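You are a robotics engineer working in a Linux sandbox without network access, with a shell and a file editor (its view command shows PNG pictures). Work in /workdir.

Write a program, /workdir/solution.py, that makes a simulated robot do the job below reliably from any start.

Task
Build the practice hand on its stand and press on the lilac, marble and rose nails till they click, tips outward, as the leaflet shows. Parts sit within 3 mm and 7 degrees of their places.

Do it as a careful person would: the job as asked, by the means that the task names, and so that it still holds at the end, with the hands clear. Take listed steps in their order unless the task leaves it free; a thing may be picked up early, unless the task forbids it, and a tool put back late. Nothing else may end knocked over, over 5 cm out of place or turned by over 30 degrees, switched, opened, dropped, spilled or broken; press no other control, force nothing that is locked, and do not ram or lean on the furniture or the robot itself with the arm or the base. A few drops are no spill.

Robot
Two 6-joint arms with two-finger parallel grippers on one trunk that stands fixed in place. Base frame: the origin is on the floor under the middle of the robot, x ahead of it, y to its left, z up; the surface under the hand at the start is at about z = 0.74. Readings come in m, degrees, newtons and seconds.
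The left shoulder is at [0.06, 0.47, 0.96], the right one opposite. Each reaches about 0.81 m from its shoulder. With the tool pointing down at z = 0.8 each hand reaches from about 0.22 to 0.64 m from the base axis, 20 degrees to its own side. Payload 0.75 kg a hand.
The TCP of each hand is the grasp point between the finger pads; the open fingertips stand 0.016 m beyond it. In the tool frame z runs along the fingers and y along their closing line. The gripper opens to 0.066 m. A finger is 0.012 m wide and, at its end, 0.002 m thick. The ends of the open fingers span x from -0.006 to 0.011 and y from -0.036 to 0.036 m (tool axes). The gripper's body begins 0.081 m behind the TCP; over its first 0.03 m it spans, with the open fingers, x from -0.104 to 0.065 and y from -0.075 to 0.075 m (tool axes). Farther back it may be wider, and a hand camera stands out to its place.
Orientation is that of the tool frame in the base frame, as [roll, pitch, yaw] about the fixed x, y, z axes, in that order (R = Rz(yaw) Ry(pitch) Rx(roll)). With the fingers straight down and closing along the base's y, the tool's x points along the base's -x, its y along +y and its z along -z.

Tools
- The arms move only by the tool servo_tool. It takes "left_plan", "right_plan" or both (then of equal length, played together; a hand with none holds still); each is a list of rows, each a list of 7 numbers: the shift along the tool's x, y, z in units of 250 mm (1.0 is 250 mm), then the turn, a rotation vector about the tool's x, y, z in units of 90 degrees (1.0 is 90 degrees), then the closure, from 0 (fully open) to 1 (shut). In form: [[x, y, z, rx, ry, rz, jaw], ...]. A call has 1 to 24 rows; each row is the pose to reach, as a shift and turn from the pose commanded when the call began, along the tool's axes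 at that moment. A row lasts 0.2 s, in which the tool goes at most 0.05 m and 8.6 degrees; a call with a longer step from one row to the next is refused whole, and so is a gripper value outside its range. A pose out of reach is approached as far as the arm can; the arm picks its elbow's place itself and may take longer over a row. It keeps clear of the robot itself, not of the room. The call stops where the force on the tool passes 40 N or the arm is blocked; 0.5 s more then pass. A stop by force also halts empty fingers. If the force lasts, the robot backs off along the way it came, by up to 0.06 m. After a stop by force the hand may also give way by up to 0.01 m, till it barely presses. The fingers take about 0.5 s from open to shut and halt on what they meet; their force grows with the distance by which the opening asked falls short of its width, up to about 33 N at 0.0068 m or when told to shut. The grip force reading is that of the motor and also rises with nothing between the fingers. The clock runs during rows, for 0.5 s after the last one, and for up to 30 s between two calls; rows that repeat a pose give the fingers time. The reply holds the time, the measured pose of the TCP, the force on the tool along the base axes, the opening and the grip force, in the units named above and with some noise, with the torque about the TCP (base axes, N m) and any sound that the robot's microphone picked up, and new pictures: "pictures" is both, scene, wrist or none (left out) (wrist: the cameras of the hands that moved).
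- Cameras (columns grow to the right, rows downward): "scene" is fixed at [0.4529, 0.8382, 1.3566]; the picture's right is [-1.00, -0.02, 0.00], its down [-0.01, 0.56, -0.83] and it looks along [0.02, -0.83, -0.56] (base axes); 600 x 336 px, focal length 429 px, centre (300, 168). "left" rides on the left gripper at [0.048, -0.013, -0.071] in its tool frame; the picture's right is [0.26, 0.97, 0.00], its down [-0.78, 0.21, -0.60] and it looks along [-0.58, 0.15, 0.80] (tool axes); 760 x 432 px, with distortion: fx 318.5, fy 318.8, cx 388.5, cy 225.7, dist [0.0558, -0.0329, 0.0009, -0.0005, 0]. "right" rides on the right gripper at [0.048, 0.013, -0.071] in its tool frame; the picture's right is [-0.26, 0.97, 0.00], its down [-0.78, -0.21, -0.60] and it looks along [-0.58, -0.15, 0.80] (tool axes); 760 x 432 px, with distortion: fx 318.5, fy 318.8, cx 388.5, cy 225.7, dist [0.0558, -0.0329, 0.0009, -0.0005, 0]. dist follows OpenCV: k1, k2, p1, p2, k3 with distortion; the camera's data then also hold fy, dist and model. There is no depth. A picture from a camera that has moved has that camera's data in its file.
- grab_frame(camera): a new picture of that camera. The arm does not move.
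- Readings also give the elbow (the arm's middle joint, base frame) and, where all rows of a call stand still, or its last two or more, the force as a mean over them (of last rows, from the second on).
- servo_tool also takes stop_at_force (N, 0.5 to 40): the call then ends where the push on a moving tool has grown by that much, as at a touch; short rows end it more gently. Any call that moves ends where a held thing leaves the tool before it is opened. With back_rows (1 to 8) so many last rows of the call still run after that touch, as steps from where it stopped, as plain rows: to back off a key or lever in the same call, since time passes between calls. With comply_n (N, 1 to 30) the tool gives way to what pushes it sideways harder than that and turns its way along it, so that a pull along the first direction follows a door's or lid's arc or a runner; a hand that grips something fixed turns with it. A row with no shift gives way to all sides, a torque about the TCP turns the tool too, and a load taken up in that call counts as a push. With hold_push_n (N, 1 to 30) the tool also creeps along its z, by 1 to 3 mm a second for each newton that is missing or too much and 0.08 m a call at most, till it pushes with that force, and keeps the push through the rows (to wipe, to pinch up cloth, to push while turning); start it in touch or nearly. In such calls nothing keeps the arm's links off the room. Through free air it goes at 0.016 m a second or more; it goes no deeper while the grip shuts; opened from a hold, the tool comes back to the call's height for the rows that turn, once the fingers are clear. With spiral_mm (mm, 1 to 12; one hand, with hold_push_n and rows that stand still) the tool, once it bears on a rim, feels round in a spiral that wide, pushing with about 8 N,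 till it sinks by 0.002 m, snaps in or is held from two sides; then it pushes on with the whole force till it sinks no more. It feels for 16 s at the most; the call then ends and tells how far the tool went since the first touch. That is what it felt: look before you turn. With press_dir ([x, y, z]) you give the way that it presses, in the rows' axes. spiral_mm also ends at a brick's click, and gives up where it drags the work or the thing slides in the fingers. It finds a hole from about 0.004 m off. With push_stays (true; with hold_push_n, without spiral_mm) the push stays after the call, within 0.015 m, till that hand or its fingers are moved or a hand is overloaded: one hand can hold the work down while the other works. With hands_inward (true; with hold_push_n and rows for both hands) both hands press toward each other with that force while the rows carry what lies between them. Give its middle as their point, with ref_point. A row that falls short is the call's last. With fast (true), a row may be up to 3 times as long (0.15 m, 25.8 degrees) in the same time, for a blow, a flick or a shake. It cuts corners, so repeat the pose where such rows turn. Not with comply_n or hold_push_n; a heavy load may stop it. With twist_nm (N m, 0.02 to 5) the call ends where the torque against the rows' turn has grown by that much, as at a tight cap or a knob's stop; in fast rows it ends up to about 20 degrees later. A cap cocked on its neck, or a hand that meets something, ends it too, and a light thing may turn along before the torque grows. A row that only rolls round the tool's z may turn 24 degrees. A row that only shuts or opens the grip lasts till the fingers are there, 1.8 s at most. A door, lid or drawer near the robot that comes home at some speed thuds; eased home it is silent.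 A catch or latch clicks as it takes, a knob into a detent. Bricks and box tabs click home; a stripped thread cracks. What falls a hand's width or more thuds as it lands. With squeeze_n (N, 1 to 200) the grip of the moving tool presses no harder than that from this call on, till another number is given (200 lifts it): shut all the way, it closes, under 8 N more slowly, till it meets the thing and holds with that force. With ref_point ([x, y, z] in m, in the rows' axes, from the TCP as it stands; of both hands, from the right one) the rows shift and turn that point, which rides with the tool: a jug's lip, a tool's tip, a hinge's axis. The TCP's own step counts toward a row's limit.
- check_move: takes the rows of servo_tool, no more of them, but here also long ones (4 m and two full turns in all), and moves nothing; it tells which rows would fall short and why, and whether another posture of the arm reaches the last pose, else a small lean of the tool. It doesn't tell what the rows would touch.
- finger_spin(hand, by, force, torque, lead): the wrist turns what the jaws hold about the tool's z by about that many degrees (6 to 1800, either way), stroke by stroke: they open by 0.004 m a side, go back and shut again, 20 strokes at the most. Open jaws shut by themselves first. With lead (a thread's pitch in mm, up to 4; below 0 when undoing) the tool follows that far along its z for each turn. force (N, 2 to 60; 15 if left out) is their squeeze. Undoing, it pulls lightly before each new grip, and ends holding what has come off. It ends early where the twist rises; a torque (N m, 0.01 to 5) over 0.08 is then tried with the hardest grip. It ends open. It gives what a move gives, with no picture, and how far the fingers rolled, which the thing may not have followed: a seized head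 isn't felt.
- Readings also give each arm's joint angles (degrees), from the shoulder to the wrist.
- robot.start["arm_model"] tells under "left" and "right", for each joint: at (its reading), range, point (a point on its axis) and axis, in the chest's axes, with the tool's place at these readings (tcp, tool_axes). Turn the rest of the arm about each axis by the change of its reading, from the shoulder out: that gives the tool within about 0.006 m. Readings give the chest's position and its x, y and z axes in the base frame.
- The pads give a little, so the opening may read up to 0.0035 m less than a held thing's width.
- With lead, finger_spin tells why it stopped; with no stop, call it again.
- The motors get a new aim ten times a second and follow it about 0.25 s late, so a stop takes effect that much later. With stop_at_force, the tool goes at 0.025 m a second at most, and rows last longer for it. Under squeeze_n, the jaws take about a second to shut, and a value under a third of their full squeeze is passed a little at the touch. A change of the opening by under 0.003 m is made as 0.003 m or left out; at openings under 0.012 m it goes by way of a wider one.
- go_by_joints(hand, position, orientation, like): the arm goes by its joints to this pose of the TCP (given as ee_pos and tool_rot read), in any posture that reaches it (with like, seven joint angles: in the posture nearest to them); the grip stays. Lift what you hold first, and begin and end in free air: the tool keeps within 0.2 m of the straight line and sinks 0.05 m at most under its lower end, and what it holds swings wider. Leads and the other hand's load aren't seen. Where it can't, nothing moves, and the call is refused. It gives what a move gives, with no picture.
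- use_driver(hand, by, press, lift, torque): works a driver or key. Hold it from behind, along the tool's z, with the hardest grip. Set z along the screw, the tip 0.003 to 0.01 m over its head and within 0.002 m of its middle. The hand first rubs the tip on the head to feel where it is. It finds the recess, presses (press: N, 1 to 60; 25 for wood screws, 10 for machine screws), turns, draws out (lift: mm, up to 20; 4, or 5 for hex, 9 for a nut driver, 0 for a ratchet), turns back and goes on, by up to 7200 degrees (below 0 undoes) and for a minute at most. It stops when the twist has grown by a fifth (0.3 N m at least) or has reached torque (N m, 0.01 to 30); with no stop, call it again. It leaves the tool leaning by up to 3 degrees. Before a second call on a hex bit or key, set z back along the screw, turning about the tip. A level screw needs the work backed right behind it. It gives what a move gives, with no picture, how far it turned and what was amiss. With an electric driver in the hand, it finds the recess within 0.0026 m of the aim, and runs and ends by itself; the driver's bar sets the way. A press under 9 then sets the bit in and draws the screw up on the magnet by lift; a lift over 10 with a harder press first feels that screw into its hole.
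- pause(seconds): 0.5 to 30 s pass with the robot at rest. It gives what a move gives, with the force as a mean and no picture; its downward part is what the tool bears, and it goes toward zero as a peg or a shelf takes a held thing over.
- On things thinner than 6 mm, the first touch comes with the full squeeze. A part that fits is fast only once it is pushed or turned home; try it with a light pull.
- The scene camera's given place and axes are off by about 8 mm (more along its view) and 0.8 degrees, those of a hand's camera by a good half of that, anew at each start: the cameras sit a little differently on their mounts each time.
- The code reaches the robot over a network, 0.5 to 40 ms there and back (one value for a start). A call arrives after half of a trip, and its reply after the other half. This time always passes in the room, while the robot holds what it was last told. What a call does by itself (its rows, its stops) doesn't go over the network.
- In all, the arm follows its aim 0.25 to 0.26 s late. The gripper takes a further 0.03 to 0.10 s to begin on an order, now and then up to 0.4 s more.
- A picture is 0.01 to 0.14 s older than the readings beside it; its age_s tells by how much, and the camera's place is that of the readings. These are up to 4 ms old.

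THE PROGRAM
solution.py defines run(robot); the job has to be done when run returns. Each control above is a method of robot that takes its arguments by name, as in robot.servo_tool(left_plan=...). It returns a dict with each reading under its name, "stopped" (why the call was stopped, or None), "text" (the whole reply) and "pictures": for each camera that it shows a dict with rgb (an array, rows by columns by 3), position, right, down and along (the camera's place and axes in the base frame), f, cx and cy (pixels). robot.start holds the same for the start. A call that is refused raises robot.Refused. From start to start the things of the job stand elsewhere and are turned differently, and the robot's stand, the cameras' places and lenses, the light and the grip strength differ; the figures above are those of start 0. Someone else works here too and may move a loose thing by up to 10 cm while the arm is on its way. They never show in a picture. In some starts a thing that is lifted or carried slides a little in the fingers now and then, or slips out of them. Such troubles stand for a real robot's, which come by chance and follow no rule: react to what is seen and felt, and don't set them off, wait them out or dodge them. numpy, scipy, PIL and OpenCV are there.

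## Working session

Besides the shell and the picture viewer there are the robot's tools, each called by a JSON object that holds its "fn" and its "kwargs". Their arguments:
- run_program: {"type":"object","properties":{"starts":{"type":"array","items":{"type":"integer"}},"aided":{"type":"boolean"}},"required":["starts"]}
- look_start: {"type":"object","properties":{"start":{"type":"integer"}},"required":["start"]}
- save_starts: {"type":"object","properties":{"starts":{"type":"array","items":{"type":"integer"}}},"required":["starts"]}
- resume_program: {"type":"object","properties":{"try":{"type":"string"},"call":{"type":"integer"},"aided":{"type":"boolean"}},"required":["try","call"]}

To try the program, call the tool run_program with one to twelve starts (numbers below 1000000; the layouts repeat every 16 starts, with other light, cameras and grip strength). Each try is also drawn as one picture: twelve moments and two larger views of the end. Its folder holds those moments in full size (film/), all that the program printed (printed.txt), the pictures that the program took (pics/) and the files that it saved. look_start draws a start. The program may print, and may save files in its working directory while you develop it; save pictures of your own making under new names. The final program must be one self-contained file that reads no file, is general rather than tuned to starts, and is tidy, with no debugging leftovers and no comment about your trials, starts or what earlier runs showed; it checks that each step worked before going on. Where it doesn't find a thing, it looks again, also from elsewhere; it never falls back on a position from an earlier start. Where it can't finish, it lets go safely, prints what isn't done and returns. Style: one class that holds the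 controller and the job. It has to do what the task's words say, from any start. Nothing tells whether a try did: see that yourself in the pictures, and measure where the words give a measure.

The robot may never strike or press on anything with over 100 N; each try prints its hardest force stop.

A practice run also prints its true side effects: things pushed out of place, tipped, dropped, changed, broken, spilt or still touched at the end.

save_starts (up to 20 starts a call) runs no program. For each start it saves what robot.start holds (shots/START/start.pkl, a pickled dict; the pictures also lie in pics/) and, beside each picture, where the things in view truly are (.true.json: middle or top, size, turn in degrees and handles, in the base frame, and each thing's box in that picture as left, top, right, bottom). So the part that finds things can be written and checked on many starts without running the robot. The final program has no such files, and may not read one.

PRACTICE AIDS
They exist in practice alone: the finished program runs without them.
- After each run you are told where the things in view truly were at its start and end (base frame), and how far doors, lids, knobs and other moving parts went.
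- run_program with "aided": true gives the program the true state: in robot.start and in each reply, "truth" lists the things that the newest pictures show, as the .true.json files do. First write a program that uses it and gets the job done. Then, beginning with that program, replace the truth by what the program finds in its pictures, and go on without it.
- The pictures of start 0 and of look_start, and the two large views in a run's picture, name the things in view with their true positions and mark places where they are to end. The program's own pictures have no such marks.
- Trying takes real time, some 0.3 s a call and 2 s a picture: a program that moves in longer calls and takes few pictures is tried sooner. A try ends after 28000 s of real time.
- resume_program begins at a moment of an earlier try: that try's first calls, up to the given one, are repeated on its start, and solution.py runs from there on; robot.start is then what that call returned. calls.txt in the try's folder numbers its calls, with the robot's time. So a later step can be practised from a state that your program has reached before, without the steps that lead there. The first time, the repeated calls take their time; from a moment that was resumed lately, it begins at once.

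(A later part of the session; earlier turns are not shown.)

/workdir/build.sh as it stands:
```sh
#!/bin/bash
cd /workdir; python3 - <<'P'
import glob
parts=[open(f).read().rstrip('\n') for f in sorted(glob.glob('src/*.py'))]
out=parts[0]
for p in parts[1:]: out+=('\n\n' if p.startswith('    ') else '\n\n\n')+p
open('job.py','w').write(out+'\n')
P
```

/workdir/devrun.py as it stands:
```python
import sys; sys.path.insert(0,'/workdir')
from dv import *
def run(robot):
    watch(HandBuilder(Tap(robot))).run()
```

```bash
cd /workdir && cat src/h_job.py src/z_run.py
```

```text
    # ------------------------------------------------------------ the job

    def work(self):
        return list(self.steps.values())[1:]

    def survey(self):
        """Looks over the table from several sides with each hand, which also calibrates the arms."""
        views = []
        for arm in self.arms:
            self.calibrate_camera(self.view_of(arm, self.robot.start['pictures'][arm.name]))
        self.park(self.left)
        for arm in (self.right, self.left):
            for x, y, distance, yaw, pitch in SURVEY:
                self.set_jaws(arm, 66 if yaw else 20)
                turn = spin('z', yaw * arm.side) @ spin('y', -pitch) @ DOWN
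                self.travel(arm, self.aim_camera(arm, turn, (x, y * arm.side, TABLE), distance))
                views.append(self.snap(arm))
                self.calibrate_camera(views[-1])
                self.observe(views[-1])
                self.discover(views[-1])
            self.park(arm)
        for thing in self.known():
            if thing is not self.stand:
                self.rest(thing)
        self.map_table(views)
        self.posts = [self.middle(thing) for thing in self.known() if thing.kind.group == 'nail']

    def find(self, kind):
        """The loose things of a kind; if none is known, looks where one was last and then all over the table."""
        def found():
            return [thing for thing in self.known() if thing.kind is kind and not any(step.thing is thing and step.done for step in self.work())]

        lasts = [thing.last for thing in self.things if thing.kind is kind and thing.T is None and thing.last is not None]
        places = list(product((0.33, 0.46, 0.58), (0.04, -0.12, -0.26, -0.4, 0.2, 0.36)))
        if lasts:
            places.sort(key=lambda place: norm(place - lasts[0][:2]))
        views = [(last, distance, yaw) for last in lasts for distance, yaw in ((0.26, 0), (0.22, 80), (0.22, -60))]
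        for target, distance, yaw in views + [(place, 0.26, yaw) for yaw in (10, 80) for place in places]:
            if found():
                break
            self.inspect(target, distance, yaw)
        if not found():
            raise LookupError(f'no {kind.name} is to be seen')
        return found()

    def place_stand(self):
        """Pulls the stand nearer by its key if the work on it would be hard to reach."""
        self.find(STAND)
        move = self.best_stand_shift()
        if move.any():
            T = self.where(self.stand)
            costs = sum(self.strains(self.stand, STAND.grips, at) for at in (T, pose(move) @ T)) + [grip.cost for grip in STAND.grips]
            plan = self.cheapest(costs, STAND.grips)
            if np.isfinite(plan.cost):
                self.grasp(self.stand, plan)
                self.move(plan.arm, pose(move * (1 + 0.005 / norm(move))) @ self.tool(plan.arm), 5)
                self.let_go(plan.arm)
                self.declare(self.stand, pose([*self.stand.T[:2, 3], TABLE]) @ spin('z', heading(self.stand.T)), FLAT / 2)
                self.review(plan.arm)

    def misfit(self, step, thing):
        """A part's shift (mm) and turn (degrees) from its seat."""
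        return to_twist(inv(self.seat_of(step)) @ self.where(thing)) / spread(1, 1)

    def engaged(self, step, thing):
        """Whether a finger has its peg in its socket, or a nail lies on its finger."""
        off = self.misfit(step, thing)
        if step.kind.group == 'nail':
            return norm(off[:2]) < 8 and off[2] < 3
        return step.kind.group == 'finger' and -step.fit.depth + 2 < off[1] < 5 and norm(off[[0, 2]]) < 5 and norm(off[3:]) < 15

    def fetch(self, step):
        """Takes the part for a step in a grip that can fit it, by way of a free spot if need be."""
        for _ in range(4):
            things = self.find(step.kind)
            things = [thing for thing in things if self.engaged(step, thing)] or things
            thing, plan = min(((thing, self.plan(step, thing)) for thing in things), key=lambda option: option[1].cost)
            if np.isinf(plan.cost):
                self.lose(thing)
                raise Setback(f'the {thing.kind.name} cannot be gripped as it lies')
            self.grasp(thing, plan)
            if plan.then:
                self.pass_over(thing, plan)
                return plan.then.arm
            if plan.put is None:
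                return plan.arm
            self.put_down(plan.arm, plan.put)
        raise Setback(f'the {step.kind.name} does not come to lie as it should')

    def station(self, step, arm, offset):
        """The tool pose that has the held part this far (mm) from its seat."""
        return self.seat_of(step) @ shift(*offset) @ inv(arm.load.T)

    def align(self, step, arm, offset, across, along, tries):
        """Brings the engaging point of the held part to a station, to so many millimetres across and along its way."""
        return self.settle(arm, self.station(step, arm, offset), apply(arm.load.T, np.array(step.fit.point) * MM),
                           np.where(step.fit.out, along, across), self.seat_of(step)[:3, :3], tries)

    def watch(self, arm, play=0.0):
        """Looks at the held part and the stand, which may have slid by so many millimetres."""
        self.loosen(self.stand, spread((play, play, 0), (0, 0, play / 2)))
        self.look(arm)
        if not any(thing.seen for thing in (self.stand, *self.family(self.stand))):
            raise Setback('the stand is not where it was')
        if arm.load.seen is False:
            raise Setback(f'the {arm.load.kind.name} is not in the jaws as it was')

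    def present(self, step, arm):
        """Carries the held part to the last station before its seat."""
        self.rise(arm, 15)
        self.look(arm)
        if np.isinf(self.strain(arm, self.station(step, arm, step.fit.way[1]), arm.width, self.obstacles(arm.load))):
            self.set_aside(arm, step)
            raise Setback(f'the {step.kind.name} cannot be fitted as it lies in the jaws')
        for finger in self.family(self.stand):
            if finger.kind.group == 'finger':
                self.loosen(finger, spread((0.1, 0.5, 0.1), (0.1, 0.3, 1.5)), shift(y=8))
        seen = False
        for go, offset, play in zip((self.travel, self.move), step.fit.way, (1, 0)):
            go(arm, self.station(step, arm, offset))
            self.watch(arm, play)
            seen = seen or step.on.thing.seen
        if step.kind.group == 'nail' and not seen:
            raise Setback(f'the {step.on.name} is not where it was')

    def nudge(self, step):
        """Where to try next (mm across the way) after a part has not gone in."""
        a, b = ((0, 0), (0, 0), (0, 1), (0, -1), (1, 0), (-1, 0))[step.failures % 6]
        return 1.3 * np.array([a, b * abs(step.fit.out[2]), b * abs(step.fit.out[1])])

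    def slide_in(self, step, arm):
        """Slides the held cradle bar, palm or finger into its seat."""
        out, depth, nudge = step.fit.out, step.fit.depth, self.nudge(step)
        if not self.engaged(step, arm.load):
            self.present(step, arm)
            nudge[2] += self.align(step, arm, out * (depth + 2) + nudge, 0.5, 1, 10) * (1 - out[2])
            self.move(arm, self.station(step, arm, out * (depth - 3.5) + nudge), 3)
            self.align(step, arm, out * (depth - 3.5) + nudge, 0.7, 3, 3)
            self.move(arm, self.station(step, arm, out * (depth - 8)), 3)
            self.watch(arm, 2.5)
            off = self.misfit(step, arm.load)
            if (off[:3] + np.cross(off[3:] * DEG, step.fit.point)) @ out > depth - 3.5:
                self.move(arm, self.station(step, arm, step.fit.way[1]))
                raise Setback(f'the {step.name} did not go in')
        for _ in range(3):
            self.move(arm, self.station(step, arm, -out), 3)
            if step.kind is CRADLE:
                self.bear_down(arm, self.station(step, arm, (0, 0, 0)), 10)
                self.relax(arm)
            self.watch(arm, 1.5)
            off = self.misfit(step, arm.load)
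            if (off[:3] + np.cross(off[3:] * DEG, step.fit.point)) @ out < 1:
                break
        self.let_go(arm, step.on.thing)
        self.loosen(step.thing, spread(1, 2))

    def lay_on(self, step, arm):
        """Lays the held nail on its finger."""
        nail = arm.load
        if self.engaged(step, nail):
            self.rise(arm, 6)
            self.watch(arm, 0.7)
        else:
            self.present(step, arm)
        self.align(step, arm, self.nudge(step) + (0, 0, NAIL_PROUD + 0.5), 0.5, 1, 12)
        self.let_go(arm, step.on.thing, 15)
        flat = shift(*nail.T[:2, 3] / MM, step.seat[2, 3] / MM + NAIL_PROUD) @ spin('z', heading(nail.T))
        self.declare(nail, flat, spread((1, 1, 0.3), (1, 1, 3)), nail.parent)

    def hold_palm(self, arm, palm, hold):
        """Holds the palm down, as a push on a fingertip would lever it off its key."""
        self.set_jaws(arm, 66)
        self.travel(arm, above(self.where(palm) @ hold, 30))
        self.look(arm)
        self.set_jaws(arm, 0)
        goal = self.where(palm) @ hold
        self.move(arm, above(goal, 3), 5)
        self.settle(arm, above(goal, 1), TIP[:3, 3], (2, 2, 1.5), tries=4)
        self.bear_down(arm, goal, 26)

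    def press_on(self, step):
        """Presses on the laid nail with shut jaws till it clicks."""
        nail, plan = step.thing, self.plan_press(step.thing)
        if np.isinf(plan.cost):
            raise Setback(f'the {step.name} cannot be pressed as the stand is placed')
        arm, helper = plan.arm, self.other(plan.arm)
        self.shunned[arm.name, id(plan.press)] += 1
        if norm(to_twist(inv(self.tool(arm)) @ plan.tool) / spread(30, 8)) > 1:
            self.park(helper)
            self.travel(arm, above(plan.tool, 18))
            self.look(arm)
        self.hold_palm(helper, nail.parent.parent, plan.hold.T)
        self.set_jaws(arm, 0)
        self.move(arm, above(self.pressing_pose(nail, plan.tool), 6))
        self.loosen(self.stand, spread((0.7, 0.7, 0), (0, 0, 0.3)))
        self.look(arm)
        goal = self.pressing_pose(nail, plan.tool)
        self.settle(arm, above(goal, 1), lowest_corner(goal), (0.7, 0.9, 1), self.where(nail)[:3, :3])
        self.bear_down(arm, goal, 33, lambda: self.clicks)
        if self.clicks:
            step.done, nail.T = True, nail.T @ shift(z=-NAIL_PROUD)
        for hand in arm, helper:
            self.rise(hand, 25)
            self.set_jaws(hand, 66)
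        self.park(helper)
        if not self.clicks:
            raise Setback(f'the {step.name} did not click')

    def sits(self, step):
        """Whether a part was seen in its seat, as far as the last look showed it."""
        off = self.misfit(step, step.thing)
        return step.thing.seen is not False and norm(off[:3]) < 2.5 and norm(off[3:]) < 5

    def install(self, step):
        """Fits a part and makes sure that it sits; a nail that already lies in its place is only pressed on."""
        self.clicks = 0
        if not (step.thing and step.thing.parent is step.on.thing and step.thing.seen and self.sits(step)):
            self.undo(step)
            arm = next((arm for arm in self.arms if arm.load), None) or self.fetch(step)
            step.thing = arm.load
            if step.kind.group == 'nail':
                self.lay_on(step, arm)
            else:
                self.slide_in(step, arm)
            self.loosen(self.stand, spread((1, 1, 0), (0, 0, 0.5)))
            self.look(arm)
            if not self.sits(step):
                self.review(arm)
                if not self.sits(step):
                    raise Setback(f'the {step.name} does not sit in its place')
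        if step.kind.group == 'nail':
            self.press_on(step)
        step.done = True
        self.trust_seat(step)

    def trust_seat(self, step):
        """Takes in that a part in its seat has little play."""
        A, noise = np.zeros((6, len(self.doubt))), np.diag(step.fit.play ** 2)
        A[:, step.thing.slots] = np.eye(6)
        self.correct(A, inv(noise), solve(noise, to_twist(inv(step.thing.T) @ step.seat)), 0)

    def undo(self, step):
        """Takes a part as loose again."""
        thing, step.thing, step.done = step.thing, None, False
        if thing and thing.parent is step.on.thing:
            self.hand_over(thing, None)
            if thing.seen is False and not self.family(thing):
                self.lose(thing)

    def review(self, arm=None, yaw=45):
        """Looks at the stand and all that is on it from farther away."""
        if self.stand.T is not None:
            self.loosen(self.stand, FLAT / 3)
            for thing in self.family(self.stand):
                self.loosen(thing, spread(0.7, 1))
            self.inspect(apply(self.where(self.stand), (0, -0.03, 0)), 0.24, yaw, arm)
            if not any(thing.seen for thing in (self.stand, *self.family(self.stand))):
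                self.lose(self.stand)
        self.find(STAND)

    def recover(self, step):
        """Gets both hands clear after a setback; keeps a part in the jaws only for a second try."""
        if step.on and step.kind.group == 'nail' and self.clicks:
            step.done = True
        for arm in sorted(self.arms, key=lambda arm: apply(self.tool(arm), TIP[:3, 3])[0]):
            self.relax(arm)
            if arm.load is self.stand:
                self.let_go(arm)
            elif arm.load and self.engaged(step, arm.load):
                self.let_go(arm)
            elif apply(self.tool(arm), TIP[:3, 3])[2] < TABLE + 0.075:
                self.rise(arm, 30)
        for arm in self.arms:
            if arm.load and (arm.load.seen is False or step.failures % 3 == 0):
                self.park(self.other(arm))
                self.set_aside(arm, step)
        self.review()

    def attempt(self, step, action):
        """Tries something till it works, up to a limit."""
        troubled = False
        self.shunned.clear()
        for _ in range(10):
            try:
                if troubled:
                    self.recover(step)
                if troubled and step.done and step.on:
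                    return
                return action()
            except Setback as trouble:
                print(f'{step.name}: {trouble}')
                step.failures += 1
                troubled = True
        raise LookupError(f'the {step.name} could not be put in place')

    def check(self):
        """Looks the hand over with each camera; a finger that has left its seat has to be fitted again."""
        fingers = [step for step in self.work() if step.done and step.kind.group == 'finger']
        for step in fingers:
            self.loosen(step.thing, spread((0.3, 2.5, 0.3), 0.5))
        for arm in self.arms:
            self.review(arm, 20)
        for step in fingers:
            if not self.sits(step):
                self.undo(step)

    def build(self):
        for _ in range(3):
            for step in self.work():
                if not step.done:
                    self.attempt(step, lambda: self.install(step))
            self.attempt(self.steps['stand'], self.check)
            if all(step.done for step in self.work()):
                break

    def withdraw(self, arm):
        """Lays down what a hand still holds and takes it clear of the work."""
        for _ in range(3):
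            try:
                self.relax(arm)
                if arm.load:
                    self.set_aside(arm)
                return self.park(arm)
            except Setback as trouble:
                print(trouble)

    def run(self):
        try:
            self.survey()
            self.attempt(self.steps['stand'], self.place_stand)
            self.build()
        except LookupError as trouble:
            print(trouble)
        for arm in self.arms:
            self.withdraw(arm)
        missing = [step.name for step in self.work() if not step.done]
        print('Not done: ' + ', '.join(missing) if missing else 'The hand is built and all five nails have clicked.')
def run(robot):
    HandBuilder(robot).run()
```

```bash
cd /workdir && ./build.sh && cp -r src src_v4 && cp devrun.py solution.py && cat dv.py && cat lg.py
```

```text
"""Dev helpers on top of job.py"""
import os;os.environ.setdefault('OPENBLAS_NUM_THREADS','1')
import sys,pickle,time,glob,json,re
sys.path.insert(0,'/workdir')
from job import *
import job
np.set_printoptions(precision=1,suppress=True,linewidth=170)
MD=np.array([1000]*3+[57.3]*3)
NAMES={'stand':'hand stand','cradle bar':'purple cradle bar','palm':'practice palm','long finger':'long practice finger','medium finger':'medium practice finger','short finger':'short practice finger','thumb':'practice thumb'}
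def truth_of(s):
    T={}
    for f in glob.glob(f'/workdir/shots/{s%16}/pics/*.true.json'):
        for t in json.load(open(f))['things']: T[t['name']+str(t['centre'])]=t
    return list(T.values())
def compare(b,truth):
    o=[]
    for t in b.things:
        if t.T is None: o.append(t.kind.name+' LOST');continue
        T=b.where(t);c=apply(T,t.kind.body.centre);c_=[x for x in truth if x['name']==NAMES.get(t.kind.name,t.kind.name)]
        if not c_: continue
        x=min(c_,key=lambda x:norm(c-x['centre']));d=(c-x['centre'])*1e3;per=180 if t.kind.group=='board' else 360
        o.append('%s %.0f,%.0f,%.0f|%.0f|t%.0f/%d'%(t.kind.name[:6],*d,(heading(T)-x['yaw']+per/2)%per-per/2,np.degrees(np.arccos(T[2,2])),x['tilt']))
    return '  '.join(o)
def overlay(b,view,sc=1,crop=None,gap=2.5,tag=''):
    cam=b.trace_camera(view.arm)[0];scene=b.scene(cam,b.known())
    im=np.clip(view.rgb,0,255).astype(np.uint8);x0,y0,x1,y1=crop or (0,0,760,432)
    im=cv2.warpAffine(im,np.array([[1/sc,0,x0+.5/sc-.5],[0,1/sc,y0+.5/sc-.5]]),(int((x1-x0)*sc),int((y1-y0)*sc)),flags=cv2.INTER_CUBIC|cv2.WARP_INVERSE_MAP)
    jaws=b.jaws_in(cam,JAWS,[view.arm])
    for k,(body,T) in enumerate(scene[4:]+jaws):
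        n=len(scene)-4;r=outline(view,body,T,scene if k<n else jaws,gap/min(sc,1.5)*1.3)
        col=(0,255,255) if k>=n else (0,255,0) if getattr(b.known()[k],'seen',None) is not False else (255,0,0)
        for q in np.round((r.pixels-[x0,y0]+.5)*sc-.5).astype(int):
            if 0<=q[0]<im.shape[1] and 0<=q[1]<im.shape[0]: im[q[1]:q[1]+1+(sc>2),q[0]:q[0]+1+(sc>2)]=col
    im=np.ascontiguousarray(im[::-1,::-1]);cv2.putText(im,tag,(3,12),0,.45,(255,255,0),1,cv2.LINE_AA);return im
def grid(ims,n,fn='/workdir/v/a.png'):
    ims=list(ims)
    while len(ims)%n: ims.append(np.zeros_like(ims[0]))
    cv2.imwrite(fn,np.vstack([np.hstack(ims[i:i+n]) for i in range(0,len(ims),n)])[...,::-1])
def hits(b): return ' '.join('%s:%.2f/%.1f'%(t.kind.name[:4],t.hit,t.shown) for t in b.known() if getattr(t,'seen',None) is not None)
class Tap:
    """Counts calls, keeps pictures."""
    def __init__(s,robot,n=0): s.r=robot;s.start=robot.start;s.Refused=robot.Refused;s.n=n;s.say=print
    def __getattr__(s,name):
        f=getattr(s.r,name)
        def g(**k):
            s.n+=1;r=f(**k);extra=[l for l in r['text'].split('\n') if not re.match(r'(t:|(left|right)_[a-z_ ]+:|(left|right) joints allow|chest|truth|picture|stops so far: \d+, the hardest at \d+ N$|taken)',l)]
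            if extra: getattr(s,'say')('   >>',' | '.join(extra)[:200])
            return r
        return g
import io,traceback
SHARED=list({id(k):k for k in KINDS}.values())+list(FITS.values())
class Pk(pickle.Pickler):
    def persistent_id(s,o): return next((i for i,k in enumerate(SHARED) if k is o),None) if isinstance(o,Bag) else None
class Un(pickle.Unpickler):
    def persistent_load(s,i): return SHARED[i] if i<len(SHARED) else None
def dump(b):
    f=io.BytesIO();Pk(f).dump({k:v for k,v in b.__dict__.items() if k not in('robot','reply') and not callable(v)});return f.getvalue()
def undump(s,robot=None):
    b=HandBuilder.__new__(HandBuilder);b.__dict__.update(Un(io.BytesIO(s)).load());b.robot=robot;b.__dict__.setdefault('shunned',Counter())
    for name,kind,on,seat in STEPS: b.steps[name].seat=seat
    return b
def save(b,name,quiet=False):
    pickle.dump((b.robot.n,dump(b)),open(name+'.ck','wb'))
    if not quiet: print('checkpoint',name,b.robot.n)
def load(robot,path):
    n,s=pickle.load(open(glob.glob('/workdir/runs/'+path.replace('/','*/')+'.ck')[0],'rb'));b=undump(s,Tap(robot,n));b.reply=robot.start;return watch(b)
def watch(b):
    """Saves the state before each picture, for replay, and logs the main moves."""
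    snap=b.snap
    def snap2(arm):
        v=snap(arm);v.n=b.robot.n;p=dict(b.reply['pictures'][arm.name]);p['rgb']=cv2.imencode('.png',p['rgb'])[1];pickle.dump((dump(b),arm.name,p,b.reply.get('truth')),open('s%04d.pkl'%v.n,'wb'));return v
    b.snap=snap2;log=open('log.txt','w');t0=time.time()
    def say(*a): print('%4d %4.0fs'%(b.robot.n,time.time()-t0),*a,file=log,flush=True)
    b.say=b.robot.say=say
    send=b.send;calls=open('forces.pkl','wb')
    def send2(arm,aims,**k):
        a0,q0=arm.aim,arm.q
        try: return send(arm,aims,**k)
        finally:
            r=b.reply;pickle.dump(dict(n=b.robot.n,arm=arm.name,a0=a0,q0=q0,aims=aims,q=arm.q,f=r[arm.name+'_ft_force'],t=r[arm.name+'_torque'],w=arm.width,tool=b.tool(arm),stopped=r['stopped'],who=[f.name for f in traceback.extract_stack() if f.filename.endswith('job.py')]),calls);calls.flush()
    b.send=send2
    def wrap(name,before=None,after=None):
        f=getattr(b,name)
        def g(*a,**k):
            if before: before(*a,**k)
            try: r=f(*a,**k)
            except Setback as e:
                if not hasattr(e,'told'): e.told=1;say('  !! in',name,e)
                raise
            if after: after(r,*a,**k)
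            return r
        setattr(b,name,g)
    def mis():
        st=getattr(b,'now',None);t=st and next((a.load for a in b.arms if a.load),st.thing)
        return ' | off %s'%b.misfit(b.steps[st.name],t) if t and t.T is not None and b.stand.T is not None and st.on and t.kind is st.kind and norm(b.misfit(st,t)[:3])<60 else ''
    def start(st):
        if not st.failures: save(b,st.name.replace(' ','_'),True)
        b.now=st;say('== '+st.name,'failures',st.failures)
    wrap('install',start,lambda r,st:say('== DONE',st.name,b.misfit(st,st.thing)))
    wrap('look',after=lambda r,arm:say('  look',arm.name[0],hits(b),mis()))
    wrap('grasp',lambda t,p:say('grasp',t.kind.name,p.arm.name,'cost %.0f'%getattr(p,'cost',0),'lean %.0f'%np.degrees(np.arccos(-(b.where(t)@p.hold)[2,2])),'at',b.where(t)[:3,3]*1e3,'relay' if getattr(p,'put',None) is not None else ''),lambda r,t,p:say('  width',p.arm.width,tw(p.hold@t.T)))
    wrap('put_down',lambda a,T:say('put_down',(T@TIP)[:3,3]*1e3))
    wrap('align',after=lambda r,*a:say('  aligned',mis()))
    wrap('press',after=lambda r,arm,g,p,f:say('  press',arm.name[0],(apply(b.tool(arm),p)-apply(g,p))*1e3,np.array(b.reply[arm.name+'_ft_force'])))
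    for n in('recover','review','hold_palm','let_go','set_aside','present','press_on','pass_over'): wrap(n,lambda *a,n=n,**k:say(n))
    wrap('slide_in',lambda st,a:st.failures or save(b,st.name.replace(' ','_')+'_held',True));wrap('lay_on',lambda st,a:st.failures or save(b,st.name.replace(' ','_')+'_held',True))
    wrap('check',lambda:say('== check'),lambda r:[say('   ',st.name,st.done and b.misfit(st,st.thing)) for st in b.work()]);wrap('fetch');wrap('best_stand_shift',after=lambda r:say('shift',r*1e3))
    wrap('survey',after=lambda r:(save(b,'survey',True),say('edge %.3f'%b.table_edge,compare(b,truth_of(int(os.getcwd().split('start')[1]))))))
    return b
import os
def replay(path):
    s,h,p,tr=pickle.load(open(path,'rb'));b=undump(s);arm=getattr(b,h)
    if p['rgb'].ndim<3: p['rgb']=cv2.imdecode(p['rgb'],1)
    v=develop(p,arm.tint);v.arm=arm;v.truth=tr;return b,v
def tw(T): return to_twist(T)*MD
def sd(b,A): return np.sqrt(np.diag(A@b.doubt@A.T))*MD
def get(b,kind,k=0): return [t for t in b.things if t.kind is kind][k]
def forces(run):
    f=open(glob.glob('/workdir/runs/'+run+'*')[0]+'/forces.pkl','rb');o=[]
    while True:
        try: o.append(Bag(**pickle.load(f)))
        except Exception: return o
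def from_picture(robot,run,n):
    """State at a picture of an earlier run."""
    s,h,p,tr=pickle.load(open(glob.glob('/workdir/runs/%s*'%run)[0]+'/s%04d.pkl'%n,'rb'));b=undump(s,Tap(robot,n));b.reply=robot.start;return watch(b)
def told(b,*names):
    tr=b.reply.get('truth') or []
    return ' '.join('%s %s y%.0f t%.0f;'%(t['name'][:6],np.array(t['centre'])*1e3,t['yaw'],t['tilt']) for t in tr if any(n in t['name'] for n in names))
import sys,glob,re
# lg.py RUN [start] [from] [to] : brief log;  'all' shows looks in full
a=[x for x in sys.argv[1:] if x not in('all','mid')];full='all' in sys.argv;mid='mid' in sys.argv
for d in sorted(glob.glob('/workdir/runs/%s*'%a[0])):
    print('#####',d.split('/')[-1]);lo,hi=(int(a[1]),int(a[2])) if len(a)>2 else (0,99999)
    last=None
    for l in open(d+'/log.txt'):
        l=l.rstrip()
        try: n=int(l[:4])
        except: continue
        if not lo<=n<=hi: continue
        if 'out of reach, appr' in l:
            if last is not None and n-last<45: last=n;continue
            last=n;l=l[:11]+'>> '+l.split('>>')[1].split()[0]+' '+l.split('(row')[1][:80]
        if full: print(l[:260])
        elif mid:
            if '  press ' not in l: print(re.sub(r'look (.) .*?( \| off|$)',r'look \1\2',l)[:150])
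        elif re.search(r'!!|>>|shift|set_aside|SLIDE|NUDGE|pass_over',l) and 'heard: snap' not in l: print(l[:130])
    if len(a)<3:
        L=open(d+'/log.txt').read().splitlines();print(L[-1][:60]);print(open(d+'/printed.txt').read().splitlines()[-1][:150])
```

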